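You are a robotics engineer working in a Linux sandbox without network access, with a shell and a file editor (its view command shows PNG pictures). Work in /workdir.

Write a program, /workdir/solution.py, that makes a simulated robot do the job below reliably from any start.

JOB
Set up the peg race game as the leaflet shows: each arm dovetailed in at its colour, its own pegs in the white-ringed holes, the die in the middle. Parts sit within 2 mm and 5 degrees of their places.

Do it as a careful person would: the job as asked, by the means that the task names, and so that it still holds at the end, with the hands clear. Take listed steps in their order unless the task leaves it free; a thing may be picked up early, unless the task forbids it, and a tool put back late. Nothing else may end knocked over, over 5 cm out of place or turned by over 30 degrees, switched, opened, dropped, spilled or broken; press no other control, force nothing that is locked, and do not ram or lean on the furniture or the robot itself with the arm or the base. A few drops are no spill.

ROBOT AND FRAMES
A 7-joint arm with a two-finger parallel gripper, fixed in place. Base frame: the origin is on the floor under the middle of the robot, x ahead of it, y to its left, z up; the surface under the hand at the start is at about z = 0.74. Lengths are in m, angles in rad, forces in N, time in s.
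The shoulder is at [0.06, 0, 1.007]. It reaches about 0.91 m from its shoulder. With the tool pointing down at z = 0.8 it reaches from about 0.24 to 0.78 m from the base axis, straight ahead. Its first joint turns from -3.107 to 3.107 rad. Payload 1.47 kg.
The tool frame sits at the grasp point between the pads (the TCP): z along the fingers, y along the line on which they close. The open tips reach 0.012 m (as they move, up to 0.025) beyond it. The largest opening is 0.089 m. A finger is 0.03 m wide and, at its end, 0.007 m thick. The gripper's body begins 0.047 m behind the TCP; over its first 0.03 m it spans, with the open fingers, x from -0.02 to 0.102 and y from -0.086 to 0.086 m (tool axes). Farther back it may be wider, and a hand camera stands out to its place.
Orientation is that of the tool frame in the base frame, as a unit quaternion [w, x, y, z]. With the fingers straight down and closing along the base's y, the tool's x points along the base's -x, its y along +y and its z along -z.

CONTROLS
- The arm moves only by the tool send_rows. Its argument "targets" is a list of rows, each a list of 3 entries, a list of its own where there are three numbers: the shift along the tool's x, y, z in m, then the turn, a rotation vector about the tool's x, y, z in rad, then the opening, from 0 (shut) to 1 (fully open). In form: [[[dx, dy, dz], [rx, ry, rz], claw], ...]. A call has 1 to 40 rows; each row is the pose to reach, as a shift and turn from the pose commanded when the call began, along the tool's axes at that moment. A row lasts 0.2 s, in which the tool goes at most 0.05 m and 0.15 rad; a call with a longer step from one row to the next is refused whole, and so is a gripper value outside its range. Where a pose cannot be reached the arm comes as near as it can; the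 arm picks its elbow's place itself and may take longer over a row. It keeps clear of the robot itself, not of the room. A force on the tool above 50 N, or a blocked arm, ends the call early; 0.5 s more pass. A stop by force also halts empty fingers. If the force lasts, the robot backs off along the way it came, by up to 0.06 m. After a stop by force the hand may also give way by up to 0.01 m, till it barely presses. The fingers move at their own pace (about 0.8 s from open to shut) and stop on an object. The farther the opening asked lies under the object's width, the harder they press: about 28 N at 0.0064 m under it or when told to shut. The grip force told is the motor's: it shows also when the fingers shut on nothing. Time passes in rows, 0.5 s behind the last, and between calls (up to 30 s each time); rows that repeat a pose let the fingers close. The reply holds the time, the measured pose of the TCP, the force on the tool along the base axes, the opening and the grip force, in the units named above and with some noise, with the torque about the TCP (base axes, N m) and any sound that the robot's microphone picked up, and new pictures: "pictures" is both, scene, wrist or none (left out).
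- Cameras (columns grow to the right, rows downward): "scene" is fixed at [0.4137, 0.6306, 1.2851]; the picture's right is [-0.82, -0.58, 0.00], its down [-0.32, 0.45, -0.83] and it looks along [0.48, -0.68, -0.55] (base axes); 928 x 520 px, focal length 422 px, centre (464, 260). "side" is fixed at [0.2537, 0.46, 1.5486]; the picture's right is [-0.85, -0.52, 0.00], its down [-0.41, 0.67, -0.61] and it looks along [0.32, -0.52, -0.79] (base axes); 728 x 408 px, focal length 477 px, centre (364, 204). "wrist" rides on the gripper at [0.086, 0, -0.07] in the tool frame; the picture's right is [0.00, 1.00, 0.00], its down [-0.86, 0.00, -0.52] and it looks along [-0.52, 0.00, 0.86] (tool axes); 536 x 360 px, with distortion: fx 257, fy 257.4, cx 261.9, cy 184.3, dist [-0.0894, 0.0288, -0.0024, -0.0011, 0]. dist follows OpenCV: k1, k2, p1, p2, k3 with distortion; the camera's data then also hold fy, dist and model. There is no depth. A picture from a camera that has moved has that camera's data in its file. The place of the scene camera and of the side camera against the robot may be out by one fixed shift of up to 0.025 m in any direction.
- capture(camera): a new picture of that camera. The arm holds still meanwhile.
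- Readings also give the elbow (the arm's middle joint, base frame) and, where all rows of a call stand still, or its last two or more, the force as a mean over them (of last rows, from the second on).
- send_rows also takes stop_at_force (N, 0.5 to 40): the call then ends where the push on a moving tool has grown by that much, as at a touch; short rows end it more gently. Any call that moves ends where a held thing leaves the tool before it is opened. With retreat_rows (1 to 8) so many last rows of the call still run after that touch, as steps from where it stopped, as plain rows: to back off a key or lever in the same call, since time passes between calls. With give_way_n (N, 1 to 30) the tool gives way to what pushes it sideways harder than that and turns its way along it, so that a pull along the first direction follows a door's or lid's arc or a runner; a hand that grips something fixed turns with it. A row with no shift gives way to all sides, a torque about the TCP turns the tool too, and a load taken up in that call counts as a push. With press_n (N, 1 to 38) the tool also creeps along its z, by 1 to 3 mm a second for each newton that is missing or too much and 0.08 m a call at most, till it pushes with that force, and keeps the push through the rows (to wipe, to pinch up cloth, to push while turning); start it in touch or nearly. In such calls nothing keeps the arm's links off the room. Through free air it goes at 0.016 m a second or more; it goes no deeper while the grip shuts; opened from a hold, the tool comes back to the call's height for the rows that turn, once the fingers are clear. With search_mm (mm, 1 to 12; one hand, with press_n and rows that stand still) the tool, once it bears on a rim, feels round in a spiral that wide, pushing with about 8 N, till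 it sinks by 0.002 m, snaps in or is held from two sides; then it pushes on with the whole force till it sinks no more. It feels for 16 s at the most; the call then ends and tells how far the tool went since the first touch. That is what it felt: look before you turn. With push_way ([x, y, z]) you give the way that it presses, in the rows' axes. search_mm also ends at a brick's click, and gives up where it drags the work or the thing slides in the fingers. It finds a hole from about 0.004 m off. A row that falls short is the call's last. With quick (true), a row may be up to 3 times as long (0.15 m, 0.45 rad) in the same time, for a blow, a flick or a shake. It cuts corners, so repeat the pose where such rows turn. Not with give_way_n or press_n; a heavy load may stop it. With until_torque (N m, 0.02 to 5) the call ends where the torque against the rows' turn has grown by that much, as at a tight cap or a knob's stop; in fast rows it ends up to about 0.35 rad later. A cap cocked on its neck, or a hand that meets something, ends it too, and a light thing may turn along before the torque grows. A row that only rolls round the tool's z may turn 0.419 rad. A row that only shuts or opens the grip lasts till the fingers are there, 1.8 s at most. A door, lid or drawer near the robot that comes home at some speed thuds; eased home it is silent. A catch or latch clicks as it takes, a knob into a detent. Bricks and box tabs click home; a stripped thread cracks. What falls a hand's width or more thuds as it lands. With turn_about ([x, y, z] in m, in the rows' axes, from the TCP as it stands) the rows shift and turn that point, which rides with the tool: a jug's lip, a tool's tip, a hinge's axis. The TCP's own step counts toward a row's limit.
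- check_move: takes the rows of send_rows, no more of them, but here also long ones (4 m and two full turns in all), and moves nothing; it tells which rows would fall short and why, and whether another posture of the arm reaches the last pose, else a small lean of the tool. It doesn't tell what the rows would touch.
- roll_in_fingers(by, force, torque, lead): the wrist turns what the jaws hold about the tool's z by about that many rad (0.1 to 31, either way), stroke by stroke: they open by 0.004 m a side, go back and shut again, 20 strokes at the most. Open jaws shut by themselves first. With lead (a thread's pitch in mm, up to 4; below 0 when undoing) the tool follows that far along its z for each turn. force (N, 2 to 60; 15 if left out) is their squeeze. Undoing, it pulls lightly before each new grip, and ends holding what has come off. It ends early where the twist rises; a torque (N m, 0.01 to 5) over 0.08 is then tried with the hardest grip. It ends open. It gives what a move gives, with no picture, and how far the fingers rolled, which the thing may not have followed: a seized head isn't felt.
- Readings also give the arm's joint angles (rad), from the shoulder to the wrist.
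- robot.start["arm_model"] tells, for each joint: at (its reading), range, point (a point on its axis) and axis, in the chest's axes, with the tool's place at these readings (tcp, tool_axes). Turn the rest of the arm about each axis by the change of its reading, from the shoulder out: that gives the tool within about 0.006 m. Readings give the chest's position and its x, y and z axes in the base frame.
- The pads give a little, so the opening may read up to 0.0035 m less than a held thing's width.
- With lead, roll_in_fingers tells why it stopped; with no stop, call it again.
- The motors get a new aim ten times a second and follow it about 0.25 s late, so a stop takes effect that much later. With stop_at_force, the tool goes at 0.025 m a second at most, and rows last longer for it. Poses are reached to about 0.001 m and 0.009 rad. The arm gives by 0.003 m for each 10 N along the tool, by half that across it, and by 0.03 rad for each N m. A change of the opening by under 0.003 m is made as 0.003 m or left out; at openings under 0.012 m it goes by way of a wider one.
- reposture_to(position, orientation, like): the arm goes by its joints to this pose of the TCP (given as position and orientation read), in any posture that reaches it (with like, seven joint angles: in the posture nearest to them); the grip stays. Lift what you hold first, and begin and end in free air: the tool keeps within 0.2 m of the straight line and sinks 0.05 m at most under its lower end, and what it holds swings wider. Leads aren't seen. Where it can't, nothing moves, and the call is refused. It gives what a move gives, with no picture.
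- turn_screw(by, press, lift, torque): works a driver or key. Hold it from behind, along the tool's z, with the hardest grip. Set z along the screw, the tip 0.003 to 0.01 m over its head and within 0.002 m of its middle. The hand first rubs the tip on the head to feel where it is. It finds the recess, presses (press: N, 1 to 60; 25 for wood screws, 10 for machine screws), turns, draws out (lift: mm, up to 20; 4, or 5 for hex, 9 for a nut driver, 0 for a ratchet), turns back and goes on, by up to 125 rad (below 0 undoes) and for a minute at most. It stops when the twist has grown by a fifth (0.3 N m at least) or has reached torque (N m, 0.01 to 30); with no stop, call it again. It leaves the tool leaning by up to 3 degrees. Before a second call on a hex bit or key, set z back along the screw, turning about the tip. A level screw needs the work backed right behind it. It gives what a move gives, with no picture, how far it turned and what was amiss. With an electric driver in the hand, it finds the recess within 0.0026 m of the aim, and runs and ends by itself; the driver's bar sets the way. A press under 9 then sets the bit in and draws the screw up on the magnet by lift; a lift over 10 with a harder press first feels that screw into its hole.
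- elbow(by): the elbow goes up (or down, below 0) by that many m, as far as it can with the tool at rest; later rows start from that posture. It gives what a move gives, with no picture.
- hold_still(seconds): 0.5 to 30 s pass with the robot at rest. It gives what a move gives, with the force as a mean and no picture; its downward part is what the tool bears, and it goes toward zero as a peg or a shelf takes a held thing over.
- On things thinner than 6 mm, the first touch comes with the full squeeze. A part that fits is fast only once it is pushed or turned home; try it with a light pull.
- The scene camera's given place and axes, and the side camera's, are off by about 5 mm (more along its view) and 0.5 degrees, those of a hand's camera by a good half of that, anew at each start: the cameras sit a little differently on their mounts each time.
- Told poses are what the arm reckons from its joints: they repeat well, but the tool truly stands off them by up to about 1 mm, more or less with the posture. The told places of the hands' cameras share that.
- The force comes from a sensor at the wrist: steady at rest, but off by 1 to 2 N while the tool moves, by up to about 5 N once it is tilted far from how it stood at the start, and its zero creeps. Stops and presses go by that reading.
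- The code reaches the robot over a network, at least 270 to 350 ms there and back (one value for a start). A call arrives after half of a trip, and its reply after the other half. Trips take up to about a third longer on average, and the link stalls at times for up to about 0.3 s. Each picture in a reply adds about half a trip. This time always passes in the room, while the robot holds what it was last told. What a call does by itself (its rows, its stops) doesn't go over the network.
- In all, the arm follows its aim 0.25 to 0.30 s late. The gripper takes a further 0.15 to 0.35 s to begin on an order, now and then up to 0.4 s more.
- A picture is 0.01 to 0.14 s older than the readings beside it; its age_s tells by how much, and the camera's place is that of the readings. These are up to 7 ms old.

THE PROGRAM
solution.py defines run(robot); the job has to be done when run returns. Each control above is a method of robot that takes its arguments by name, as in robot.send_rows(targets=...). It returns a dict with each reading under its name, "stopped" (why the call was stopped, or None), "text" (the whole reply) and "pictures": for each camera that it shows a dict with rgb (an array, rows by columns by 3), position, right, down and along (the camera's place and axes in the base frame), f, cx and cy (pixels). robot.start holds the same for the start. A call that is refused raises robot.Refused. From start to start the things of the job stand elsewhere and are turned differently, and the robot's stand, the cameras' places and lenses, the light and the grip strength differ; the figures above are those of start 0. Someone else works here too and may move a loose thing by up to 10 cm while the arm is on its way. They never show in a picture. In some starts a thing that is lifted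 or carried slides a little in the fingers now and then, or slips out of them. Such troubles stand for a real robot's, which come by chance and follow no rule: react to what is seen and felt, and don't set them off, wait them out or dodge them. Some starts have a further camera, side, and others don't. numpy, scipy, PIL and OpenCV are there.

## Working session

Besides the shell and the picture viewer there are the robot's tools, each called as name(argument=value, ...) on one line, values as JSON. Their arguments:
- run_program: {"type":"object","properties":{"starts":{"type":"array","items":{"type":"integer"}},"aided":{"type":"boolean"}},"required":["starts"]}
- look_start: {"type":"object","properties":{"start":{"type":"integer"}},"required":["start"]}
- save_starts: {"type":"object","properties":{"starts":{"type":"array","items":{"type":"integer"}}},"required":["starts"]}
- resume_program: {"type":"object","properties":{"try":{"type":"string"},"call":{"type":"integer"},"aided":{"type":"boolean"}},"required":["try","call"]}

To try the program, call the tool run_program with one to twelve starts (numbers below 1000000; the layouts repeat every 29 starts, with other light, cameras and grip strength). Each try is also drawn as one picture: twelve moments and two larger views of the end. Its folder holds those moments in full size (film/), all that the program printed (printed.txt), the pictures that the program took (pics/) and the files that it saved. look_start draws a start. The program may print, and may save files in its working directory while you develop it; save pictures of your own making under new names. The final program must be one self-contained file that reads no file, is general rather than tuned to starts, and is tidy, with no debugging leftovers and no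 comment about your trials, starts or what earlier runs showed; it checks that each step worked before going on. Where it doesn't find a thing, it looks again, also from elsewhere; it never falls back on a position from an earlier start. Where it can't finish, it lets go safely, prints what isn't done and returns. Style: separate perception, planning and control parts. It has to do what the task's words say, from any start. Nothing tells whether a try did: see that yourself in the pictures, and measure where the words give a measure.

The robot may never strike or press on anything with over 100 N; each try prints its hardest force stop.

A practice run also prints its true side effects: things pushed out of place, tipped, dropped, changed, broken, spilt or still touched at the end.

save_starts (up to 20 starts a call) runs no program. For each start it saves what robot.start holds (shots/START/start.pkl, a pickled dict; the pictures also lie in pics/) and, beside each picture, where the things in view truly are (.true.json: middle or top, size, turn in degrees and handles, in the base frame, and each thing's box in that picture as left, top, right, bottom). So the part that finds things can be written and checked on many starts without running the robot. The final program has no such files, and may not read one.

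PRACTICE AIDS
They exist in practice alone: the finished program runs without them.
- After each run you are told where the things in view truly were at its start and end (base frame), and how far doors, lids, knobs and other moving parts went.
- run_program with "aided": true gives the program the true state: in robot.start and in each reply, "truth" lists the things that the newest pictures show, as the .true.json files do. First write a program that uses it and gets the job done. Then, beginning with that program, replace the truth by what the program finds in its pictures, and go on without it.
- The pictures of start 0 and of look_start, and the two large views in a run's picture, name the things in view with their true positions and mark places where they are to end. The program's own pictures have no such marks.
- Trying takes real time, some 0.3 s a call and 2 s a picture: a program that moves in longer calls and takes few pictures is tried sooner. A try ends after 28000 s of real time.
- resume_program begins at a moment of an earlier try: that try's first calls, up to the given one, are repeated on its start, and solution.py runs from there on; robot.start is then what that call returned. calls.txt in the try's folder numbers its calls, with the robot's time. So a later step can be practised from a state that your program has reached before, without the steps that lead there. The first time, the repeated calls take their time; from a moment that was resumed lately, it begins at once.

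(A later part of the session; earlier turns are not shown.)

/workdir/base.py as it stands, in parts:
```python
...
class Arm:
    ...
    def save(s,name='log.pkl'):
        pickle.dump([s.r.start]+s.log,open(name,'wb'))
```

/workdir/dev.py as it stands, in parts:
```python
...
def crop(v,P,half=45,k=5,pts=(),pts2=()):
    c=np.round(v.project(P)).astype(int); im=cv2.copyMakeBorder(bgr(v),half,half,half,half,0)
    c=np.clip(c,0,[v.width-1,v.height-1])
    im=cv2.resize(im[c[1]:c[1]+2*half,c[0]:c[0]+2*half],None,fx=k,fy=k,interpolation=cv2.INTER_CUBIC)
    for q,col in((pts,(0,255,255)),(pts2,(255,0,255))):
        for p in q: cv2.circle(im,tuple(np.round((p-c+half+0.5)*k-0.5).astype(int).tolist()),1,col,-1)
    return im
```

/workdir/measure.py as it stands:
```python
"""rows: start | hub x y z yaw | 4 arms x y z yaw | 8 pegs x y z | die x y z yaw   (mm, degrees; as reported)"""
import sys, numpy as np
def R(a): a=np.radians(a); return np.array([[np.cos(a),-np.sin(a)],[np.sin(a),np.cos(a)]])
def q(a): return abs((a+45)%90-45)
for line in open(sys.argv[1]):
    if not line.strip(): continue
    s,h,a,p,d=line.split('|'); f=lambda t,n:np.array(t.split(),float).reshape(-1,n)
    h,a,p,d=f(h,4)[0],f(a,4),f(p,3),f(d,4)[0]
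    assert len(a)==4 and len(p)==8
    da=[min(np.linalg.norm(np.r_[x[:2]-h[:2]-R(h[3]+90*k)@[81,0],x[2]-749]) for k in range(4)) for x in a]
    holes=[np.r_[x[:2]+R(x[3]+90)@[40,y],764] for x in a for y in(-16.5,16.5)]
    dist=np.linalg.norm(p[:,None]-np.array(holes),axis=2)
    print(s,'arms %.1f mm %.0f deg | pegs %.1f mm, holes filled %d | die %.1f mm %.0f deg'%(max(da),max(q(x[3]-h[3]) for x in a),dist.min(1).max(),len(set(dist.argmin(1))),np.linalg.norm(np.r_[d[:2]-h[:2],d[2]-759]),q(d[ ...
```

run_program(starts=[215,216,217,218,219,220,221,222,223], aided=false)

```text
start 215: the program ran to its end; ended at 895 s after 458 calls; force stops 0; side effects: none; picture: runs/024_start215/film.png
truly, at the start (base frame, m): game hub middle [0.629, -0.087, 0.749], turned 144.0 degrees; game arm middle [0.44, 0.097, 0.749], turned -28.0 degrees; game arm middle [0.506, -0.386, 0.749], turned -109.0 degrees; game arm middle [0.53, -0.207, 0.749], turned -76.0 degrees; game arm middle [0.548, 0.227, 0.749], turned 2.0 degrees; game peg middle [0.747, 0.25, 0.759], turned 127.0 degrees; game peg middle [0.6, 0.314, 0.759], turned 158.0 degrees; game peg middle [0.711, 0.06, 0.759], turned 156.0 degrees; game peg middle [0.731, -0.013, 0.759], turned 176.0 degrees; game peg middle [0.722, -0.244, 0.747], turned -103.0 degrees; game peg middle [0.664, -0.192, 0.759], turned 96.0 degrees; game peg middle [0.729, -0.386, 0.759], turned -173.0 degrees; game peg middle [0.716, -0.295, 0.759], turned -20.0 degrees; game die middle [0.645, -0.522, 0.749], turned 40.0 degrees; peg block middle [0.67, -0.301, 0.749], turned -89.0 degrees
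truly, at the end (base frame, m): game hub middle [0.344, 0.32, 0.749], turned -130.0 degrees; game arm middle [0.281, 0.373, 0.749], turned 50.0 degrees; game arm middle [0.291, 0.258, 0.749], turned 140.0 degrees; game arm middle [0.406, 0.268, 0.749], turned -131.0 degrees; game arm middle [0.396, 0.383, 0.749], turned -40.0 degrees; game peg middle [0.447, 0.254, 0.764], turned 87.0 degrees; game peg middle [0.24, 0.387, 0.764], turned -152.0 degrees; game peg middle [0.278, 0.217, 0.764], turned 161.0 degrees; game peg middle [0.434, 0.403, 0.764], turned 133.0 degrees; game peg middle [0.261, 0.412, 0.764], turned -118.0 degrees; game peg middle [0.408, 0.424, 0.764], turned 168.0 degrees; game peg middle [0.426, 0.229, 0.764], turned -110.0 degrees; game peg middle [0.253, 0.237, 0.764], turned 120.0 degrees; game die middle [0.344, 0.32, 0.759], turned 51.0 degrees; peg block middle [0.645, 0.21, 0.749], turned -90.0 degrees; rusty bearing middle [0.485, 0.55, 0.747], turned -90.0 degrees
Looking again: the blue arm slipped out of the fingers.
Looking again: the green peg slipped out of the fingers.
The game is set up.

start 216: the program ran to its end; ended at 818 s after 414 calls; force stops 0; side effects: none; picture: runs/024_start216/film.png
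truly, at the start (base frame, m): game hub middle [0.457, 0.231, 0.749], turned 147.0 degrees; game arm middle [0.596, 0.121, 0.749], turned -48.0 degrees; game arm middle [0.375, -0.211, 0.749], turned 169.0 degrees; game arm middle [0.384, -0.028, 0.749], turned 3.0 degrees; game arm middle [0.54, 0.365, 0.749], turned -97.0 degrees; game peg middle [0.636, 0.452, 0.759], turned -109.0 degrees; game peg middle [0.598, 0.456, 0.759], turned 109.0 degrees; game peg middle [0.693, 0.268, 0.759], turned 145.0 degrees; game peg middle [0.698, 0.21, 0.759], turned -87.0 degrees; game peg middle [0.722, -0.126, 0.759], turned -46.0 degrees; game peg middle [0.63, -0.203, 0.764], turned -95.0 degrees; game peg middle [0.614, -0.108, 0.759], turned -83.0 degrees; game peg middle [0.791, -0.306, 0.759], turned -78.0 degrees; game die middle [0.465, -0.376, 0.749], turned -102.0 degrees; peg block middle [0.629, -0.221, 0.749], turned -95.0 degrees
truly, at the end (base frame, m): game hub middle [0.386, 0.299, 0.749], turned 152.0 degrees; game arm middle [0.424, 0.372, 0.749], turned -28.0 degrees; game arm middle [0.314, 0.337, 0.749], turned 63.0 degrees; game arm middle [0.348, 0.227, 0.749], turned 152.0 degrees; game arm middle [0.458, 0.261, 0.749], turned -119.0 degrees; game peg middle [0.314, 0.199, 0.764], turned 178.0 degrees; game peg middle [0.428, 0.414, 0.764], turned 59.0 degrees; game peg middle [0.285, 0.37, 0.764], turned -175.0 degrees; game peg middle [0.501, 0.256, 0.764], turned -48.0 degrees; game peg middle [0.457, 0.399, 0.764], turned 61.0 degrees; game peg middle [0.485, 0.227, 0.764], turned -56.0 degrees; game peg middle [0.344, 0.184, 0.764], turned -56.0 degrees; game peg middle [0.27, 0.34, 0.764], turned 52.0 degrees; game die middle [0.386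, 0.3, 0.759], turned -28.0 degrees; peg block middle [0.645, 0.31, 0.749], turned -90.0 degrees
Looking again: the hub is not to be seen.
Looking again: the red arm slipped out of the fingers.
The game is set up.

start 217: the program ran to its end; ended at 584 s after 311 calls; force stops 0; side effects: none; picture: runs/024_start217/film.png
truly, at the start (base frame, m): game hub middle [0.471, 0.04, 0.749], turned -59.0 degrees; game arm middle [0.501, 0.192, 0.749], turned -64.0 degrees; game arm middle [0.401, -0.247, 0.749], turned -65.0 degrees; game arm middle [0.539, -0.197, 0.749], turned -52.0 degrees; game arm middle [0.544, 0.315, 0.749], turned -109.0 degrees; game peg middle [0.676, 0.356, 0.759], turned 100.0 degrees; game peg middle [0.766, 0.384, 0.759], turned -67.0 degrees; game peg middle [0.619, 0.205, 0.759], turned -31.0 degrees; game peg middle [0.683, 0.106, 0.759], turned 158.0 degrees; game peg middle [0.702, -0.137, 0.759], turned 144.0 degrees; game peg middle [0.645, -0.212, 0.764], turned -90.0 degrees; game peg middle [0.799, -0.196, 0.759], turned -37.0 degrees; game peg middle [0.703, -0.186, 0.759], turned -31.0 degrees; game die middle [0.686, -0.38, 0.749], turned -73.0 degrees; peg block middle [0.645, 0.31, 0.749], turned -90.0 degrees; rusty bearing middle [0.485, 0.65, 0.747], turned -90.0 degrees
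truly, at the end (base frame, m): game hub middle [0.474, 0.041, 0.749], turned -58.0 degrees; game arm middle [0.405, -0.002, 0.749], turned 121.0 degrees; game arm middle [0.516, -0.029, 0.749], turned -149.0 degrees; game arm middle [0.543, 0.084, 0.749], turned -58.0 degrees; game arm middle [0.431, 0.11, 0.749], turned 32.0 degrees; game peg middle [0.585, 0.091, 0.764], turned 177.0 degrees; game peg middle [0.362, -0.009, 0.764], turned -148.0 degrees; game peg middle [0.55, -0.055, 0.764], turned -90.0 degrees; game peg middle [0.423, 0.152, 0.764], turned 168.0 degrees; game peg middle [0.379, -0.037, 0.764], turned 176.0 degrees; game peg middle [0.395, 0.135, 0.764], turned -58.0 degrees; game peg middle [0.568, 0.119, 0.764], turned 63.0 degrees; game peg middle [0.522, -0.072, 0.764], turned 24.0 degrees; game die middle [0.474, 0.041, 0.759], turned -58.0 degrees; peg block middle [0.645, -0.23, 0.749], turned -90.0 degrees
The game is set up.

start 218: the program ran to its end; ended at 687 s after 372 calls; force stops 0; side effects: none; picture: runs/024_start218/film.png
truly, at the start (base frame, m): game hub middle [0.442, 0.121, 0.749], turned 28.0 degrees; game arm middle [0.495, 0.249, 0.749], turned 118.0 degrees; game arm middle [0.484, -0.205, 0.749], turned -83.0 degrees; game arm middle [0.379, -0.003, 0.749], turned 96.0 degrees; game arm middle [0.45, 0.438, 0.749], turned 100.0 degrees; game peg middle [0.765, 0.264, 0.759], turned -98.0 degrees; game peg middle [0.742, 0.38, 0.759], turned -151.0 degrees; game peg middle [0.696, 0.311, 0.759], turned -174.0 degrees; game peg middle [0.86, 0.253, 0.759], turned -78.0 degrees; game peg middle [0.483, 0.018, 0.759], turned -80.0 degrees; game peg middle [0.686, -0.011, 0.759],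 turned 32.0 degrees; game peg middle [0.609, -0.05, 0.759], turned -80.0 degrees; game peg middle [0.564, -0.119, 0.759], turned -106.0 degrees; game die middle [0.59, -0.274, 0.749], turned -115.0 degrees; peg block middle [0.645, -0.18, 0.749], turned -90.0 degrees
truly, at the end (base frame, m): game hub middle [0.341, -0.323, 0.749], turned -91.0 degrees; game arm middle [0.26, -0.322, 0.749], turned 89.0 degrees; game arm middle [0.339, -0.405, 0.749], turned 179.0 degrees; game arm middle [0.423, -0.324, 0.749], turned -90.0 degrees; game arm middle [0.342, -0.241, 0.749], turned -1.0 degrees; game peg middle [0.462, -0.341, 0.764], turned 171.0 degrees; game peg middle [0.22, -0.304, 0.764], turned 73.0 degrees; game peg middle [0.322, -0.444, 0.764], turned 162.0 degrees; game peg middle [0.359, -0.201, 0.764], turned 33.0 degrees; game peg middle [0.219, -0.337, 0.764], turned -171.0 degrees; game peg middle [0.326, -0.201, 0.764], turned -82.0 degrees; game peg middle [0.462, -0.308, 0.764], turned -103.0 degrees; game peg middle [0.355, -0.445, 0.764], turned -152.0 degrees; game die middle [0.341, -0.323, 0.759], turned 179.0 degrees
The game is set up.

start 219: the program ran to its end; ended at 699 s after 367 calls; force stops 0; side effects: none; picture: runs/024_start219/film.png
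truly, at the start (base frame, m): game hub middle [0.64, -0.066, 0.749], turned -66.0 degrees; game arm middle [0.509, 0.123, 0.749], turned -101.0 degrees; game arm middle [0.519, -0.333, 0.749], turned -126.0 degrees; game arm middle [0.47, -0.14, 0.749], turned -81.0 degrees; game arm middle [0.545, 0.321, 0.749], turned -143.0 degrees; game peg middle [0.7, 0.265, 0.759], turned 128.0 degrees; game peg middle [0.519, 0.215, 0.759], turned 77.0 degrees; game peg middle [0.716, 0.228, 0.759], turned 126.0 degrees; game peg middle [0.643, 0.069, 0.759], turned 82.0 degrees; game peg middle [0.727, -0.095, 0.759], turned -35.0 degrees; game peg middle [0.633, -0.256, 0.764], turned -89.0 degrees; game peg middle [0.786, -0.359, 0.759], turned -136.0 degrees; game peg middle [0.582, -0.413, 0.759], turned -96.0 degrees; game die middle [0.429, -0.452, 0.749], turned -113.0 degrees
truly, at the end (base frame, m): game hub middle [0.34, 0.307, 0.749], turned -39.0 degrees; game arm middle [0.289, 0.244, 0.749], turned 141.0 degrees; game arm middle [0.404, 0.256, 0.749], turned -129.0 degrees; game arm middle [0.392, 0.371, 0.749], turned -39.0 degrees; game arm middle [0.276, 0.358, 0.749], turned 52.0 degrees; game peg middle [0.405, 0.412, 0.764], turned 156.0 degrees; game peg middle [0.277, 0.203, 0.764], turned 106.0 degrees; game peg middle [0.424, 0.217, 0.764], turned 154.0 degrees; game peg middle [0.234, 0.37, 0.764], turned 157.0 degrees; game peg middle [0.251, 0.224, 0.764], turned 173.0 degrees; game peg middle [0.255, 0.395, 0.764], turned 31.0 degrees; game peg middle [0.43, 0.391, 0.764], turned -153.0 degrees; game peg middle [0.445, 0.243, 0.764], turned -23.0 degrees; game die middle [0.34, 0.307, 0.759], turned -39.0 degrees; peg block middle [0.645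, 0.21, 0.749], turned -90.0 degrees; rusty bearing middle [0.485, 0.55, 0.747], turned -90.0 degrees
Looking again: the red arm is not where it was.
The game is set up.

start 220: the program ran to its end; ended at 721 s after 381 calls; force stops 0; side effects: none; picture: runs/024_start220/film.png
truly, at the start (base frame, m): game hub middle [0.549, -0.036, 0.749], turned -85.0 degrees; game arm middle [0.648, 0.1, 0.749], turned 75.0 degrees; game arm middle [0.464, -0.317, 0.749], turned 91.0 degrees; game arm middle [0.391, -0.135, 0.749], turned -164.0 degrees; game arm middle [0.383, 0.226, 0.749], turned -171.0 degrees; game peg middle [0.531, 0.355, 0.747], turned -88.0 degrees; game peg middle [0.681, 0.196, 0.759], turned -138.0 degrees; game peg middle [0.542, 0.186, 0.759], turned 79.0 degrees; game peg middle [0.638, 0.193, 0.759], turned 101.0 degrees; game peg middle [0.59, -0.279, 0.759], turned -51.0 degrees; game peg middle [0.695, -0.13, 0.759], turned -111.0 degrees; game peg middle [0.705, -0.322, 0.759], turned 154.0 degrees; game peg middle [0.778, -0.287, 0.759], turned -64.0 degrees; game die middle [0.584, -0.406, 0.749], turned -136.0 degrees; peg block middle [0.586, 0.299, 0.749], turned -107.0 degrees
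truly, at the end (base frame, m): game hub middle [0.55, -0.036, 0.749], turned -85.0 degrees; game arm middle [0.469, -0.043, 0.749], turned 95.0 degrees; game arm middle [0.558, -0.117, 0.749], turned -174.0 degrees; game arm middle [0.632, -0.029, 0.749], turned -85.0 degrees; game arm middle [0.544, 0.045, 0.749], turned 5.0 degrees; game peg middle [0.67, -0.009, 0.764], turned 158.0 degrees; game peg middle [0.43, -0.063, 0.764], turned 137.0 degrees; game peg middle [0.546, -0.159, 0.764], turned 39.0 degrees; game peg middle [0.556, 0.086, 0.764], turned 84.0 degrees; game peg middle [0.427, -0.03, 0.764], turned -23.0 degrees; game peg middle [0.523, 0.084, 0.764], turned -62.0 degrees; game peg middle [0.673, -0.041, 0.764], turned -178.0 degrees; game peg middle [0.579, -0.156, 0.764], turned -59.0 degrees; game die middle [0.55, -0.037, 0.759], turned -85.0 degrees; peg block middle [0.645, -0.28, 0.749], turned -90.0 degrees
Looking again: the green peg slipped out of the fingers.
The game is set up.

start 221: the program ran to its end; ended at 688 s after 378 calls; force stops 0; side effects: none; picture: runs/024_start221/film.png
truly, at the start (base frame, m): game hub middle [0.548, 0.009, 0.749], turned -49.0 degrees; game arm middle [0.441, 0.162, 0.749], turned -62.0 degrees; game arm middle [0.454, -0.331, 0.749], turned -88.0 degrees; game arm middle [0.501, -0.128, 0.749], turned -27.0 degrees; game arm middle [0.432, 0.332, 0.749], turned -81.0 degrees; game peg middle [0.54, 0.382, 0.759], turned -11.0 degrees; game peg middle [0.699, 0.26, 0.759], turned -134.0 degrees; game peg middle [0.572, 0.264, 0.759], turned 145.0 degrees; game peg middle [0.503, 0.253, 0.759], turned -115.0 degrees; game peg middle [0.631, -0.159, 0.759],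 turned 42.0 degrees; game peg middle [0.764, -0.218, 0.759], turned -166.0 degrees; game peg middle [0.707, -0.275, 0.759], turned 19.0 degrees; game peg middle [0.756, -0.325, 0.759], turned -98.0 degrees; game die middle [0.541, -0.315, 0.749], turned 150.0 degrees; peg block middle [0.645, 0.26, 0.749], turned -90.0 degrees
truly, at the end (base frame, m): game hub middle [0.48, 0.024, 0.749], turned -120.0 degrees; game arm middle [0.409, 0.064, 0.749], turned 60.0 degrees; game arm middle [0.44, -0.047, 0.749], turned 151.0 degrees; game arm middle [0.551, -0.016, 0.749], turned -119.0 degrees; game arm middle [0.521, 0.095, 0.749], turned -30.0 degrees; game peg middle [0.594, -0.02, 0.764], turned -76.0 degrees; game peg middle [0.367, 0.07, 0.764], turned -96.0 degrees; game peg middle [0.406, -0.073, 0.764], turned 115.0 degrees; game peg middle [0.526, 0.137, 0.764], turned -123.0 degrees; game peg middle [0.383, 0.099, 0.764], turned 80.0 degrees; game peg middle [0.555, 0.121, 0.764], turned -173.0 degrees; game peg middle [0.578, -0.049, 0.764], turned 102.0 degrees; game peg middle [0.435, -0.09, 0.764], turned -105.0 degrees; game die middle [0.48, 0.024, 0.759], turned 150.0 degrees; peg block middle [0.645, -0.28, 0.749], turned -90.0 degrees
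Looking again: the green peg slipped out of the fingers.
The game is set up.

start 222: the program ran to its end; ended at 648 s after 359 calls; force stops 0; side effects: none; picture: runs/024_start222/film.png
truly, at the start (base frame, m): game hub middle [0.643, -0.415, 0.749], turned -107.0 degrees; game arm middle [0.42, -0.215, 0.749], turned -76.0 degrees; game arm middle [0.23, -0.537, 0.749], turned -130.0 degrees; game arm middle [0.498, -0.437, 0.749], turned -119.0 degrees; game arm middle [0.599, -0.171, 0.749], turned 27.0 degrees; game peg middle [0.699, -0.149, 0.759], turned 93.0 degrees; game peg middle [0.748, -0.122, 0.759], turned 3.0 degrees; game peg middle [0.651, -0.283, 0.759], turned -36.0 degrees; game peg middle [0.788, -0.337, 0.759], turned -30.0 degrees; game peg middle [0.505, -0.538, 0.759], turned 43.0 degrees; game peg middle [0.459, -0.514, 0.759], turned 107.0 degrees; game peg middle [0.33, -0.596, 0.759], turned 126.0 degrees; game peg middle [0.466, -0.733, 0.747], turned -134.0 degrees; game die middle [0.256, -0.627, 0.749], turned 25.0 degrees
truly, at the end (base frame, m): game hub middle [0.296, -0.35, 0.749], turned -170.0 degrees; game arm middle [0.282, -0.27, 0.749], turned 10.0 degrees; game arm middle [0.215, -0.365, 0.749], turned 100.0 degrees; game arm middle [0.31, -0.431, 0.749], turned -170.0 degrees; game arm middle [0.376, -0.337, 0.749], turned -80.0 degrees; game peg middle [0.301, -0.473, 0.764], turned 103.0 degrees; game peg middle [0.258, -0.233, 0.764], turned -144.0 degrees; game peg middle [0.178, -0.388, 0.764], turned -93.0 degrees; game peg middle [0.418, -0.346, 0.764], turned -88.0 degrees; game peg middle [0.291, -0.227, 0.764], turned -37.0 degrees; game peg middle [0.413, -0.314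, 0.764], turned 117.0 degrees; game peg middle [0.334, -0.467, 0.764], turned 136.0 degrees; game peg middle [0.173, -0.356, 0.764], turned -87.0 degrees; game die middle [0.296, -0.35, 0.759], turned 10.0 degrees
The game is set up.

start 223: the program ran to its end; ended at 652 s after 355 calls; force stops 0; side effects: none; picture: runs/024_start223/film.png
truly, at the start (base frame, m): game hub middle [0.502, 0.201, 0.749], turned 73.0 degrees; game arm middle [0.553, 0.335, 0.749], turned -143.0 degrees; game arm middle [0.528, -0.158, 0.749], turned -107.0 degrees; game arm middle [0.433, 0.003, 0.749], turned -102.0 degrees; game arm middle [0.466, 0.454, 0.749], turned -103.0 degrees; game peg middle [0.74, 0.284, 0.759], turned -26.0 degrees; game peg middle [0.577, 0.437, 0.747], turned 80.0 degrees; game peg middle [0.704, 0.36, 0.759], turned 52.0 degrees; game peg middle [0.661, 0.305, 0.759], turned 63.0 degrees; game peg middle [0.692, 0.028, 0.759], turned 156.0 degrees; game peg middle [0.714, -0.035, 0.759], turned 155.0 degrees; game peg middle [0.728, 0.0, 0.759], turned 111.0 degrees; game peg middle [0.645, -0.184, 0.764], turned -90.0 degrees; game die middle [0.495, -0.258, 0.749], turned 8.0 degrees; peg block middle [0.645, -0.13, 0.749], turned -90.0 degrees
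truly, at the end (base frame, m): game hub middle [0.376, 0.239, 0.749], turned 80.0 degrees; game arm middle [0.456, 0.225, 0.749], turned -100.0 degrees; game arm middle [0.391, 0.319, 0.749], turned -10.0 degrees; game arm middle [0.296, 0.253, 0.749], turned 80.0 degrees; game arm middle [0.362, 0.158, 0.749], turned 170.0 degrees; game peg middle [0.253, 0.243, 0.764], turned -171.0 degrees; game peg middle [0.492, 0.201, 0.764], turned -131.0 degrees; game peg middle [0.381, 0.361, 0.764], turned 20.0 degrees; game peg middle [0.339, 0.122, 0.764], turned -14.0 degrees; game peg middle [0.498, 0.234, 0.764], turned -169.0 degrees; game peg middle [0.371, 0.116, 0.764], turned 100.0 degrees; game peg middle [0.259, 0.276, 0.764], turned -79.0 degrees; game peg middle [0.413, 0.356, 0.764], turned -49.0 degrees; game die middle [0.377, 0.238, 0.759], turned 80.0 degrees; peg block middle [0.645, 0.41, 0.749], turned -90.0 degrees
The game is set up.
```

run_program(starts=[224,225,226,227,228,229,230,231], aided=false)

```text
start 224: the program ran to its end; ended at 894 s after 461 calls; force stops 0; side effects: none; picture: runs/025_start224/film.png
truly, at the start (base frame, m): game hub middle [0.632, 0.073, 0.749], turned 136.0 degrees; game arm middle [0.373, 0.051, 0.749], turned -6.0 degrees; game arm middle [0.535, -0.336, 0.749], turned -19.0 degrees; game arm middle [0.532, -0.185, 0.749], turned 66.0 degrees; game arm middle [0.516, 0.225, 0.749], turned 21.0 degrees; game peg middle [0.74, 0.195, 0.759], turned -87.0 degrees; game peg middle [0.588, 0.213, 0.759], turned -115.0 degrees; game peg middle [0.589, 0.258, 0.759], turned -157.0 degrees; game peg middle [0.63, 0.201, 0.759], turned -42.0 degrees; game peg middle [0.661,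 -0.071, 0.759], turned -80.0 degrees; game peg middle [0.582, -0.235, 0.747], turned 90.0 degrees; game peg middle [0.606, -0.315, 0.759], turned -52.0 degrees; game peg middle [0.713, -0.316, 0.759], turned 58.0 degrees; game die middle [0.403, -0.272, 0.749], turned -122.0 degrees; peg block middle [0.645, -0.23, 0.749], turned -90.0 degrees
truly, at the end (base frame, m): game hub middle [0.341, 0.307, 0.749], turned 120.0 degrees; game arm middle [0.411, 0.347, 0.749], turned -60.0 degrees; game arm middle [0.3, 0.377, 0.749], turned 30.0 degrees; game arm middle [0.27, 0.266, 0.749], turned 120.0 degrees; game arm middle [0.382, 0.236, 0.749], turned -150.0 degrees; game peg middle [0.244, 0.232, 0.764], turned 34.0 degrees; game peg middle [0.438, 0.381, 0.764], turned -85.0 degrees; game peg middle [0.294, 0.42, 0.764], turned -127.0 degrees; game peg middle [0.387, 0.193, 0.764], turned -11.0 degrees; game peg middle [0.454, 0.353, 0.764], turned 84.0 degrees; game peg middle [0.416, 0.21, 0.764], turned 177.0 degrees; game peg middle [0.227, 0.26, 0.764], turned 1.0 degrees; game peg middle [0.266, 0.403, 0.764], turned 111.0 degrees; game die middle [0.341, 0.306, 0.759], turned -60.0 degrees; peg block middle [0.645, 0.31, 0.749], turned -90.0 degrees
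Looking again: the red arm slipped out of the fingers.
Looking again: the red peg slipped out of the fingers.
The game is set up.

start 225: the program ran to its end; ended at 759 s after 395 calls; force stops 0; side effects: none; picture: runs/025_start225/film.png
truly, at the start (base frame, m): game hub middle [0.448, 0.012, 0.749], turned -117.0 degrees; game arm middle [0.614, 0.145, 0.749], turned 118.0 degrees; game arm middle [0.513, -0.257, 0.749], turned 86.0 degrees; game arm middle [0.619, -0.066, 0.749], turned -149.0 degrees; game arm middle [0.493, 0.239, 0.749], turned -15.0 degrees; game peg middle [0.691, 0.399, 0.764], turned -89.0 degrees; game peg middle [0.793, 0.214, 0.759], turned -20.0 degrees; game peg middle [0.648, 0.353, 0.759], turned -56.0 degrees; game peg middle [0.704, 0.126, 0.759], turned 105.0 degrees; game peg middle [0.721, -0.102, 0.759], turned -168.0 degrees; game peg middle [0.64, -0.161, 0.759], turned 87.0 degrees; game peg middle [0.607, -0.202, 0.759], turned -172.0 degrees; game peg middle [0.62, -0.353, 0.759], turned -139.0 degrees; game die middle [0.655, -0.433, 0.749], turned 166.0 degrees; peg block middle [0.692, 0.345, 0.749], turned -89.0 degrees; rusty bearing middle [0.535, 0.65, 0.747], turned -90.0 degrees
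truly, at the end (base frame, m): game hub middle [0.434, -0.024, 0.749], turned -140.0 degrees; game arm middle [0.381, 0.038, 0.749], turned 41.0 degrees; game arm middle [0.371, -0.077, 0.749], turned 130.0 degrees; game arm middle [0.487, -0.087, 0.749], turned -140.0 degrees; game arm middle [0.495, 0.029, 0.749], turned -49.0 degrees; game peg middle [0.525, -0.107, 0.764], turned -71.0 degrees; game peg middle [0.343, 0.057, 0.764], turned 110.0 degrees; game peg middle [0.33, -0.09, 0.764], turned -127.0 degrees; game peg middle [0.514, 0.067, 0.764], turned 56.0 degrees; game peg middle [0.367, 0.079, 0.764], turned 120.0 degrees; game peg middle [0.536, 0.042, 0.764], turned 105.0 degrees; game peg middle [0.5, -0.128, 0.764], turned -176.0 degrees; game peg middle [0.352, -0.115, 0.764], turned -54.0 degrees; game die middle [0.433, -0.024, 0.759], turned 131.0 degrees; peg block middle [0.695, -0.23, 0.749], turned -90.0 degrees
Looking again: the hub slipped out of the fingers.
Looking again: the blue arm slipped out of the fingers.
The game is set up.

start 226: the program ran to its end; ended at 652 s after 348 calls; force stops 0; side effects: none; picture: runs/025_start226/film.png
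truly, at the start (base frame, m): game hub middle [0.588, 0.057, 0.749], turned -82.0 degrees; game arm middle [0.419, 0.153, 0.749], turned -40.0 degrees; game arm middle [0.483, -0.162, 0.749], turned -114.0 degrees; game arm middle [0.628, -0.086, 0.749], turned 147.0 degrees; game arm middle [0.432, 0.288, 0.749], turned -82.0 degrees; game peg middle [0.818, 0.316, 0.759], turned -97.0 degrees; game peg middle [0.626, 0.16, 0.759], turned -48.0 degrees; game peg middle [0.67, 0.209, 0.759], turned -133.0 degrees; game peg middle [0.68, 0.159, 0.759], turned -149.0 degrees; game peg middle [0.751, -0.214, 0.759], turned -69.0 degrees; game peg middle [0.735, -0.117, 0.759], turned -108.0 degrees; game peg middle [0.628, -0.26, 0.764], turned -85.0 degrees; game peg middle [0.686, -0.226, 0.759], turned -19.0 degrees; game die middle [0.534, -0.25, 0.749], turned -66.0 degrees; peg block middle [0.645, 0.31, 0.749], turned -90.0 degrees
truly, at the end (base frame, m): game hub middle [0.34, -0.289, 0.749], turned -90.0 degrees; game arm middle [0.258, -0.289, 0.749], turned 90.0 degrees; game arm middle [0.34, -0.37, 0.749], turned -180.0 degrees; game arm middle [0.421, -0.288, 0.749], turned -90.0 degrees; game arm middle [0.339, -0.207, 0.749], turned 1.0 degrees; game peg middle [0.461, -0.271, 0.764], turned -7.0 degrees; game peg middle [0.219, -0.305, 0.764], turned -161.0 degrees; game peg middle [0.357, -0.41, 0.764], turned 92.0 degrees; game peg middle [0.355, -0.167, 0.764], turned 166.0 degrees; game peg middle [0.218, -0.272, 0.764], turned -136.0 degrees; game peg middle [0.321, -0.167, 0.764], turned -39.0 degrees; game peg middle [0.461, -0.305, 0.764], turned -107.0 degrees; game peg middle [0.323, -0.41, 0.764], turned 3.0 degrees; game die middle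 [0.341, -0.288, 0.759], turned -89.0 degrees; peg block middle [0.626, -0.242, 0.749], turned -85.0 degrees
The game is set up.

start 227: the program ran to its end; ended at 864 s after 444 calls; force stops 0; side effects: none; picture: runs/025_start227/film.png
truly, at the start (base frame, m): game hub middle [0.632, 0.089, 0.749], turned -40.0 degrees; game arm middle [0.444, 0.113, 0.749], turned -40.0 degrees; game arm middle [0.577, -0.177, 0.749], turned 59.0 degrees; game arm middle [0.427, -0.003, 0.749], turned -94.0 degrees; game arm middle [0.509, 0.37, 0.749], turned 147.0 degrees; game peg middle [0.5, 0.457, 0.759], turned 56.0 degrees; game peg middle [0.777, 0.373, 0.759], turned 79.0 degrees; game peg middle [0.595, 0.385, 0.759], turned 169.0 degrees; game peg middle [0.592, 0.345, 0.759], turned -12.0 degrees; game peg middle [0.643, -0.183, 0.747], turned 86.0 degrees; game peg middle [0.688, -0.026, 0.759], turned 109.0 degrees; game peg middle [0.718, -0.218, 0.764], turned -86.0 degrees; game peg middle [0.72, -0.254, 0.764], turned -86.0 degrees; game die middle [0.506, -0.283, 0.749], turned 10.0 degrees; peg block middle [0.645, 0.36, 0.749], turned -90.0 degrees
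truly, at the end (base frame, m): game hub middle [0.347, -0.302, 0.749], turned -129.0 degrees; game arm middle [0.284, -0.25, 0.749], turned 51.0 degrees; game arm middle [0.296, -0.365, 0.749], turned 142.0 degrees; game arm middle [0.411, -0.354, 0.749], turned -130.0 degrees; game arm middle [0.399, -0.238, 0.749], turned -39.0 degrees; game peg middle [0.452, -0.367, 0.764], turned -30.0 degrees; game peg middle [0.243, -0.237, 0.764], turned -162.0 degrees; game peg middle [0.284, -0.407, 0.764], turned 85.0 degrees; game peg middle [0.437, -0.218, 0.764], turned -145.0 degrees; game peg middle [0.264, -0.211, 0.764], turned 26.0 degrees; game peg middle [0.411, -0.197, 0.764], turned 92.0 degrees; game peg middle [0.431, -0.392, 0.764], turned -146.0 degrees; game peg middle [0.258, -0.387, 0.764], turned -72.0 degrees; game die middle [0.348, -0.301, 0.759], turned -40.0 degrees
Looking again: the yellow peg slipped out of the fingers.
Looking again: the red peg slipped out of the fingers.
The game is set up.

start 228: the program ran to its end; ended at 660 s after 368 calls; force stops 0; side effects: none; picture: runs/025_start228/film.png
truly, at the start (base frame, m): game hub middle [0.533, -0.002, 0.749], turned -145.0 degrees; game arm middle [0.514, 0.135, 0.749], turned -53.0 degrees; game arm middle [0.552, -0.346, 0.749], turned 23.0 degrees; game arm middle [0.336, -0.045, 0.749], turned 92.0 degrees; game arm middle [0.443, 0.274, 0.749], turned -17.0 degrees; game peg middle [0.571, 0.414, 0.759], turned -149.0 degrees; game peg middle [0.571, 0.256, 0.759], turned 118.0 degrees; game peg middle [0.665, 0.203, 0.764], turned -79.0 degrees; game peg middle [0.678, 0.072, 0.759], turned -59.0 degrees; game peg middle [0.646, -0.008, 0.759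], turned -113.0 degrees; game peg middle [0.676, -0.272, 0.764], turned -63.0 degrees; game peg middle [0.561, -0.179, 0.759], turned -135.0 degrees; game peg middle [0.709, -0.336, 0.764], turned -63.0 degrees; game die middle [0.336, -0.375, 0.749], turned -114.0 degrees; peg block middle [0.662, 0.22, 0.749], turned -79.0 degrees
truly, at the end (base frame, m): game hub middle [0.387, -0.246, 0.749], turned 109.0 degrees; game arm middle [0.464, -0.218, 0.749], turned -70.0 degrees; game arm middle [0.36, -0.169, 0.749], turned 20.0 degrees; game arm middle [0.31, -0.273, 0.749], turned 109.0 degrees; game arm middle [0.414, -0.322, 0.749], turned -161.0 degrees; game peg middle [0.266, -0.27, 0.764], turned 117.0 degrees; game peg middle [0.496, -0.189, 0.764], turned 70.0 degrees; game peg middle [0.362, -0.126, 0.764], turned -127.0 degrees; game peg middle [0.443, -0.354, 0.764], turned -107.0 degrees; game peg middle [0.507, -0.221, 0.764], turned 176.0 degrees; game peg middle [0.411, -0.365, 0.764], turned -22.0 degrees; game peg middle [0.277, -0.301, 0.764], turned -161.0 degrees; game peg middle [0.331, -0.137, 0.764], turned 1.0 degrees; game die middle [0.387, -0.247, 0.759], turned -161.0 degrees; peg block middle [0.684, -0.288, 0.749], turned -63.0 degrees
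Looking again: the fingers did not get a good hold of the red arm.
The game is set up.

start 229: the program ran to its end; ended at 697 s after 379 calls; force stops 0; side effects: none; picture: runs/025_start229/film.png
truly, at the start (base frame, m): game hub middle [0.405, -0.495, 0.749], turned -121.0 degrees; game arm middle [0.49, -0.172, 0.749], turned 60.0 degrees; game arm middle [0.097, -0.61, 0.749], turned 124.0 degrees; game arm middle [0.197, -0.401, 0.749], turned 99.0 degrees; game arm middle [0.645, -0.12, 0.749], turned 156.0 degrees; game peg middle [0.603, -0.233, 0.759], turned -59.0 degrees; game peg middle [0.557, -0.297, 0.747], turned -150.0 degrees; game peg middle [0.696, -0.355, 0.759], turned -70.0 degrees; game peg middle [0.576, -0.47, 0.759], turned 138.0 degrees; game peg middle [0.402, -0.651, 0.759], turned -14.0 degrees; game peg middle [0.231, -0.563, 0.759], turned 12.0 degrees; game peg middle [0.345, -0.736, 0.759], turned 135.0 degrees; game peg middle [0.127, -0.696, 0.759], turned 21.0 degrees; game die middle [0.025, -0.545, 0.749], turned -66.0 degrees; peg block middle [0.258, -0.725, 0.749], turned -135.0 degrees
truly, at the end (base frame, m): game hub middle [0.342, -0.288, 0.749], turned -90.0 degrees; game arm middle [0.26, -0.287, 0.749], turned 89.0 degrees; game arm middle [0.341, -0.37, 0.749], turned 180.0 degrees; game arm middle [0.423, -0.288, 0.749], turned -90.0 degrees; game arm middle [0.343, -0.206, 0.749], turned -1.0 degrees; game peg middle [0.463, -0.305, 0.764], turned -82.0 degrees; game peg middle [0.22, -0.269, 0.764], turned -5.0 degrees; game peg middle [0.358, -0.41, 0.764], turned -48.0 degrees; game peg middle [0.326, -0.166, 0.764], turned -155.0 degrees; game peg middle [0.22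, -0.303, 0.764], turned -83.0 degrees; game peg middle [0.359, -0.166, 0.764], turned 57.0 degrees; game peg middle [0.463, -0.272, 0.764], turned 113.0 degrees; game peg middle [0.324, -0.41, 0.764], turned 43.0 degrees; game die middle [0.342, -0.288, 0.759], turned 0.0 degrees; peg block middle [0.592, -0.362, 0.749], turned -137.0 degrees
The game is set up.

start 230: the program ran to its end; ended at 728 s after 381 calls; force stops 0; side effects: none; picture: runs/025_start230/film.png
truly, at the start (base frame, m): game hub middle [0.553, -0.027, 0.749], turned -149.0 degrees; game arm middle [0.463, 0.13, 0.749], turned 145.0 degrees; game arm middle [0.53, -0.337, 0.749], turned 5.0 degrees; game arm middle [0.469, -0.171, 0.749], turned -141.0 degrees; game arm middle [0.455, 0.274, 0.749], turned 129.0 degrees; game peg middle [0.665, 0.193, 0.764], turned -67.0 degrees; game peg middle [0.554, 0.159, 0.759], turned -104.0 degrees; game peg middle [0.693, 0.127, 0.764], turned -67.0 degrees; game peg middle [0.608, 0.159, 0.759], turned 68.0 degrees; game peg middle [0.628, -0.183, 0.759], turned 154.0 degrees; game peg middle [0.581, -0.264, 0.747], turned -93.0 degrees; game peg middle [0.593, -0.398, 0.759], turned 74.0 degrees; game peg middle [0.572, -0.177, 0.759], turned -115.0 degrees; game die middle [0.439, -0.358, 0.749], turned 168.0 degrees; peg block middle [0.643, -0.286, 0.749], turned -90.0 degrees
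truly, at the end (base frame, m): game hub middle [0.46, -0.025, 0.749], turned -139.0 degrees; game arm middle [0.406, 0.037, 0.749], turned 41.0 degrees; game arm middle [0.398, -0.078, 0.749], turned 131.0 degrees; game arm middle [0.512, -0.088, 0.749], turned -140.0 degrees; game arm middle [0.521, 0.028, 0.749], turned -49.0 degrees; game peg middle [0.551, -0.108, 0.764], turned -95.0 degrees; game peg middle [0.392, 0.077, 0.764], turned -108.0 degrees; game peg middle [0.357, -0.092, 0.764], turned -117.0 degrees; game peg middle [0.541, 0.066, 0.764], turned 63.0 degrees; game peg middle [0.367, 0.056, 0.764], turned -97.0 degrees; game peg middle [0.562, 0.042, 0.764], turned -156.0 degrees; game peg middle [0.526, -0.129, 0.764], turned 137.0 degrees; game peg middle [0.378, -0.117, 0.764], turned -120.0 degrees; game die middle [0.46, -0.025, 0.759], turned -140.0 degrees; peg block middle [0.643, -0.286, 0.749], turned -90.0 degrees; peg block middle [0.686, 0.143, 0.749], turned -67.0 degrees
Looking again: the blue arm is not where it was.
The game is set up.

start 231: the program ran to its end; ended at 665 s after 380 calls; force stops 0; side effects: none; picture: runs/025_start231/film.png
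truly, at the start (base frame, m): game hub middle [0.62, 0.035, 0.749], turned 82.0 degrees; game arm middle [0.548, 0.257, 0.749], turned 5.0 degrees; game arm middle [0.357, -0.163, 0.749], turned -101.0 degrees; game arm middle [0.463, -0.01, 0.749], turned 103.0 degrees; game arm middle [0.458, 0.373, 0.749], turned 168.0 degrees; game peg middle [0.701, 0.336, 0.759], turned -150.0 degrees; game peg middle [0.713, 0.416, 0.759], turned -87.0 degrees; game peg middle [0.592, 0.422, 0.759], turned -92.0 degrees; game peg middle [0.724, 0.124, 0.759], turned -167.0 degrees; game peg middle [0.575, -0.075, 0.759], turned -104.0 degrees; game peg middle [0.697, -0.078, 0.759], turned 138.0 degrees; game peg middle [0.658, -0.054, 0.759], turned 18.0 degrees; game peg middle [0.504, -0.184, 0.759], turned 22.0 degrees; game die middle [0.334, -0.289, 0.749], turned 67.0 degrees
truly, at the end (base frame, m): game hub middle [0.383, 0.151, 0.749], turned 69.0 degrees; game arm middle [0.46, 0.122, 0.749], turned -111.0 degrees; game arm middle [0.411, 0.227, 0.749], turned -20.0 degrees; game arm middle [0.307, 0.179, 0.749], turned 69.0 degrees; game arm middle [0.354, 0.074, 0.749], turned 159.0 degrees; game peg middle [0.263, 0.178, 0.764], turned -103.0 degrees; game peg middle [0.491, 0.093, 0.764], turned -62.0 degrees; game peg middle [0.409, 0.27, 0.764], turned -157.0 degrees; game peg middle [0.325, 0.042, 0.764], turned 128.0 degrees; game peg middle [0.502, 0.123, 0.764], turned -80.0 degrees; game peg middle [0.356, 0.031, 0.764], turned -175.0 degrees; game peg middle [0.275, 0.209, 0.764], turned 65.0 degrees; game peg middle [0.44, 0.259, 0.764], turned 69.0 degrees; game die middle [0.383, 0.151, 0.759], turned 159.0 degrees; peg block middle [0.645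, -0.18, 0.749], turned -90.0 degrees; peg block middle [0.645, 0.36, 0.749], turned -90.0 degrees
Looking again: the blue arm is not where it was.
The game is set up.
```

```bash
cd /workdir && cat > end024.txt <<'EOF'
215|344 320 749 -130|281 373 749 50 291 258 749 140 406 268 749 -131 396 383 749 -40|447 254 764 240 387 764 278 217 764 434 403 764 261 412 764 408 424 764 426 229 764 253 237 764|344 320 759 51
216|386 299 749 152|424 372 749 -28 314 337 749 63 348 227 749 152 458 261 749 -119|314 199 764 428 414 764 285 370 764 501 256 764 457 399 764 485 227 764 344 184 764 270 340 764|386 300 759 -28
217|474 41 749 -58|405 -2 749 121 516 -29 749 -149 543 84 749 -58 431 110 749 32|585 91 764 362 -9 764 550 -55 764 423 152 764 379 -37 764 395 135 764 568 119 764 522 -72 764|474 41 759 -58
218|341 -323 749 -91|260 -322 749 89 339 -405 749 179 423 -324 749 -90 342 -241 749 -1|462 -341 764 220 -304 764 322 -444 764 359 -201 764 219 -337 764 326 -201 764 462 -308 764 355 -445 764|341 -323 759 179
219|340 307 749 -39|289 244 749 141 404 256 749 -129 392 371 749 -39 276 358 749 52|405 412 764 277 203 764 424 217 764 234 370 764 251 224 764 255 395 764 430 391 764 445 243 764|340 307 759 -39
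220|550 -36 749 -85|469 -43 749 95 558 -117 749 -174 632 -29 749 -85 544 45 749 5|670 -9 764 430 -63 764 546 -159 764 556 86 764 427 -30 764 523 84 764 673 -41 764 579 -156 764|550 -37 759 -85
221|480 24 749 -120|409 64 749 60 440 -47 749 151 551 -16 749 -119 521 95 749 -30|594 -20 764 367 70 764 406 -73 764 526 137 764 383 99 764 555 121 764 578 -49 764 435 -90 764|480 24 759 150
222|296 -350 749 -170|282 -270 749 10 215 -365 749 100 310 -431 749 -170 376 -337 749 -80|301 -473 764 258 -233 764 178 -388 764 418 -346 764 291 -227 764 413 -314 764 334 -467 764 173 -356 764|296 -350 759 10
223|376 239 749 80|456 225 749 -100 391 319 749 -10 296 253 749 80 362 158 749 170|253 243 764 492 201 764 381 361 764 339 122 764 498 234 764 371 116 764 259 276 764 413 356 764|377 238 759 80
224|341 307 749 120|411 347 749 -60 300 377 749 30 270 266 749 120 382 236 749 -150|244 232 764 438 381 764 294 420 764 387 193 764 454 353 764 416 210 764 227 260 764 266 403 764|341 306 759 -60
225|434 -24 749 -140|381 38 749 41 371 -77 749 130 487 -87 749 -140 495 29 749 -49|525 -107 764 343 57 764 330 -90 764 514 67 764 367 79 764 536 42 764 500 -128 764 352 -115 764|433 -24 759 131
226|340 -289 749 -90|258 -289 749 90 340 -370 749 -180 421 -288 749 -90 339 -207 749 1|461 -271 764 219 -305 764 357 -410 764 355 -167 764 218 -272 764 321 -167 764 461 -305 764 323 -410 764|341 -288 759 -89
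227|347 -302 749 -129|284 -250 749 51 296 -365 749 142 411 -354 749 -130 399 -238 749 -39|452 -367 764 243 -237 764 284 -407 764 437 -218 764 264 -211 764 411 -197 764 431 -392 764 258 -387 764|348 -301 759 -40
228|387 -246 749 109|464 -218 749 -70 360 -169 749 20 310 -273 749 109 414 -322 749 -161|266 -270 764 496 -189 764 362 -126 764 443 -354 764 507 -221 764 411 -365 764 277 -301 764 331 -137 764|387 -247 759 -161
229|342 -288 749 -90|260 -287 749 89 341 -370 749 180 423 -288 749 -90 343 -206 749 -1|463 -305 764 220 -269 764 358 -410 764 326 -166 764 220 -303 764 359 -166 764 463 -272 764 324 -410 764|342 -288 759 0
230|460 -25 749 -139|406 37 749 41 398 -78 749 131 512 -88 749 -140 521 28 749 -49|551 -108 764 392 77 764 357 -92 764 541 66 764 367 56 764 562 42 764 526 -129 764 378 -117 764|460 -25 759 -140
231|383 151 749 69|460 122 749 -111 411 227 749 -20 307 179 749 69 354 74 749 159|263 178 764 491 93 764 409 270 764 325 42 764 502 123 764 356 31 764 275 209 764 440 259 764|383 151 759 159
EOF
python3 measure.py end024.txt; python3 fine.py '02[45]'
python3 - <<'EOF'
import glob
from PIL import Image,ImageDraw
dirs=sorted(glob.glob('runs/02[45]_start*'))
W,H=400,330
out=Image.new('RGB',(5*W,H*4))
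for k,d in enumerate(dirs):
    im=Image.open(d+'/film.png').convert('RGB').crop((720,600,1205,1000)).resize((W,H),Image.LANCZOS)
    pics=sorted(glob.glob(d+'/pics/*wrist.png'),key=lambda f:int(f.split('/')[-1].split('_')[0]))
    im=Image.open(pics[-2]).convert('RGB').crop((110,0,410,248)).resize((W,H),Image.LANCZOS)
    ImageDraw.Draw(im).text((5,5),d[5:],fill='white')
    out.paste(im,(k%5*W,k//5*H))
out.save('v/ends_rest.png')
EOF
echo; grep -h "Looking" runs/02[345]_start*/printed.txt | sed -E 's/(red|green|blue|yellow) //' | sort | uniq -c
echo tries with slips: $(grep -l slipped runs/02[345]_start*/printed.txt | wc -l); echo slips: $(cat runs/02[345]_start*/printed.txt | grep -c slipped)
md5sum solution.py runs/025_start231/solution.py runs/023_start203/solution.py; grep -nE "trace|truth|open\(|pickle" solution.py
```

```text
215 arms 1.3 mm 1 deg | pegs 1.1 mm, holes filled 8 | die 0.0 mm 1 deg
216 arms 1.5 mm 1 deg | pegs 1.1 mm, holes filled 8 | die 1.0 mm 0 deg
217 arms 1.6 mm 1 deg | pegs 1.0 mm, holes filled 8 | die 0.0 mm 0 deg
218 arms 1.2 mm 1 deg | pegs 1.1 mm, holes filled 8 | die 0.0 mm 0 deg
219 arms 1.5 mm 1 deg | pegs 1.2 mm, holes filled 8 | die 0.0 mm 0 deg
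220 arms 1.3 mm 1 deg | pegs 1.2 mm, holes filled 8 | die 1.0 mm 0 deg
221 arms 1.0 mm 1 deg | pegs 1.1 mm, holes filled 8 | die 0.0 mm 0 deg
222 arms 1.5 mm 0 deg | pegs 1.0 mm, holes filled 8 | die 0.0 mm 0 deg
223 arms 1.2 mm 0 deg | pegs 1.3 mm, holes filled 8 | die 1.4 mm 0 deg
224 arms 1.0 mm 0 deg | pegs 0.7 mm, holes filled 8 | die 1.0 mm 0 deg
225 arms 1.4 mm 1 deg | pegs 1.1 mm, holes filled 8 | die 1.0 mm 1 deg
226 arms 1.4 mm 1 deg | pegs 1.1 mm, holes filled 8 | die 1.4 mm 1 deg
227 arms 1.5 mm 1 deg | pegs 1.2 mm, holes filled 8 | die 1.4 mm 1 deg
228 arms 1.7 mm 1 deg | pegs 1.2 mm, holes filled 8 | die 1.0 mm 0 deg
229 arms 1.4 mm 1 deg | pegs 1.2 mm, holes filled 8 | die 0.0 mm 0 deg
230 arms 2.2 mm 1 deg | pegs 1.0 mm, holes filled 8 | die 0.0 mm 1 deg
231 arms 1.4 mm 1 deg | pegs 1.3 mm, holes filled 8 | die 0.0 mm 0 deg
024_start215 g 0.6mm 0.6deg n396 p2 | b 0.3mm 0.2deg n393 p2 | r 0.6mm 0.1deg n402 p2 | y 0.4mm 0.1deg n479 p2
024_start216 g 0.5mm 0.2deg n480 p2 | b 1.0mm 0.8deg n368 p2 | r 1.0mm 0.0deg n385 p2 | y 0.8mm 0.8deg n445 p2
024_start217 g 0.8mm 0.6deg n328 p2 | b 0.6mm 0.3deg n430 p2 | r 0.5mm 0.2deg n480 p2 | y 1.0mm 0.4deg n394 p2
024_start218 g 0.5mm 0.6deg n338 p2 | b 0.5mm 0.1deg n512 p2 | r 0.0mm 0.2deg n522 p2 | y 0.5mm 0.2deg n366 p2
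024_start219 g 0.8mm 0.1deg n391 p2 | b 1.2mm 1.0deg n384 p2 | r 0.4mm 0.1deg n464 p2 | y 1.0mm 0.1deg n404 p2
024_start220 g 0.7mm 0.0deg n392 p2 | b 0.5mm 0.4deg n384 p2 | r 0.9mm 0.2deg n485 p2 | y 0.7mm 0.6deg n399 p2
024_start221 g 0.4mm 0.7deg n353 p2 | b 0.5mm 0.6deg n393 p2 | r 0.1mm 0.2deg n526 p2 | y 0.4mm 0.3deg n461 p2
024_start222 g 0.3mm 0.5deg n367 p2 | b 0.3mm 0.2deg n394 p2 | r 0.4mm 0.1deg n539 p2 | y 0.4mm 0.3deg n483 p2
024_start223 g 0.7mm 0.1deg n480 p2 | b 0.5mm 0.2deg n480 p2 | r 0.1mm 0.1deg n354 p2 | y 1.0mm 0.1deg n360 p2
025_start224 g 0.0mm 0.1deg n472 p2 | b 0.7mm 0.6deg n399 p2 | r 0.1mm 0.1deg n397 p2 | y 0.4mm 0.3deg n394 p2
025_start225 g 0.8mm 0.0deg n360 p2 | b 0.5mm 0.1deg n336 p2 | r 0.6mm 0.0deg n480 p2 | y 0.8mm 0.3deg n494 p2
025_start226 g 0.2mm 0.4deg n364 p2 | b 0.5mm 0.4deg n494 p2 | r 0.6mm 0.6deg n507 p2 | y 0.6mm 0.4deg n370 p2
025_start227 g 0.6mm 0.3deg n398 p2 | b 0.5mm 0.4deg n411 p2 | r 0.5mm 0.0deg n495 p2 | y 0.9mm 1.0deg n384 p2
025_start228 g 0.7mm 0.3deg n500 p2 | b 0.4mm 0.0deg n344 p2 | r 0.7mm 0.5deg n357 p2 | y 0.5mm 0.5deg n511 p2
025_start229 g 0.5mm 0.1deg n335 p2 | b 0.9mm 0.4deg n480 p2 | r 1.2mm 0.7deg n480 p2 | y 1.2mm 0.1deg n354 p2
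025_start230 g 0.7mm 0.5deg n368 p2 | b 0.2mm 0.0deg n363 p2 | r 0.9mm 0.8deg n512 p2 | y 0.4mm 0.1deg n496 p2
025_start231 g 0.5mm 0.0deg n480 p2 | b 0.7mm 0.1deg n480 p2 | r 0.9mm 0.1deg n360 p2 | y 0.5mm 0.6deg n372 p2

      1 Looking again: something lies where nothing was.
      4 Looking again: the arm is not where it was.
      7 Looking again: the arm slipped out of the fingers.
      1 Looking again: the fingers did not get a good hold of the arm.
      1 Looking again: the hub is not to be seen.
      1 Looking again: the hub slipped out of the fingers.
      9 Looking again: the peg slipped out of the fingers.
tries with slips: 10
slips: 17
a6c1c5c4542411cfab0517291e30f702  solution.py
a6c1c5c4542411cfab0517291e30f702  runs/025_start231/solution.py
a6c1c5c4542411cfab0517291e30f702  runs/023_start203/solution.py
```

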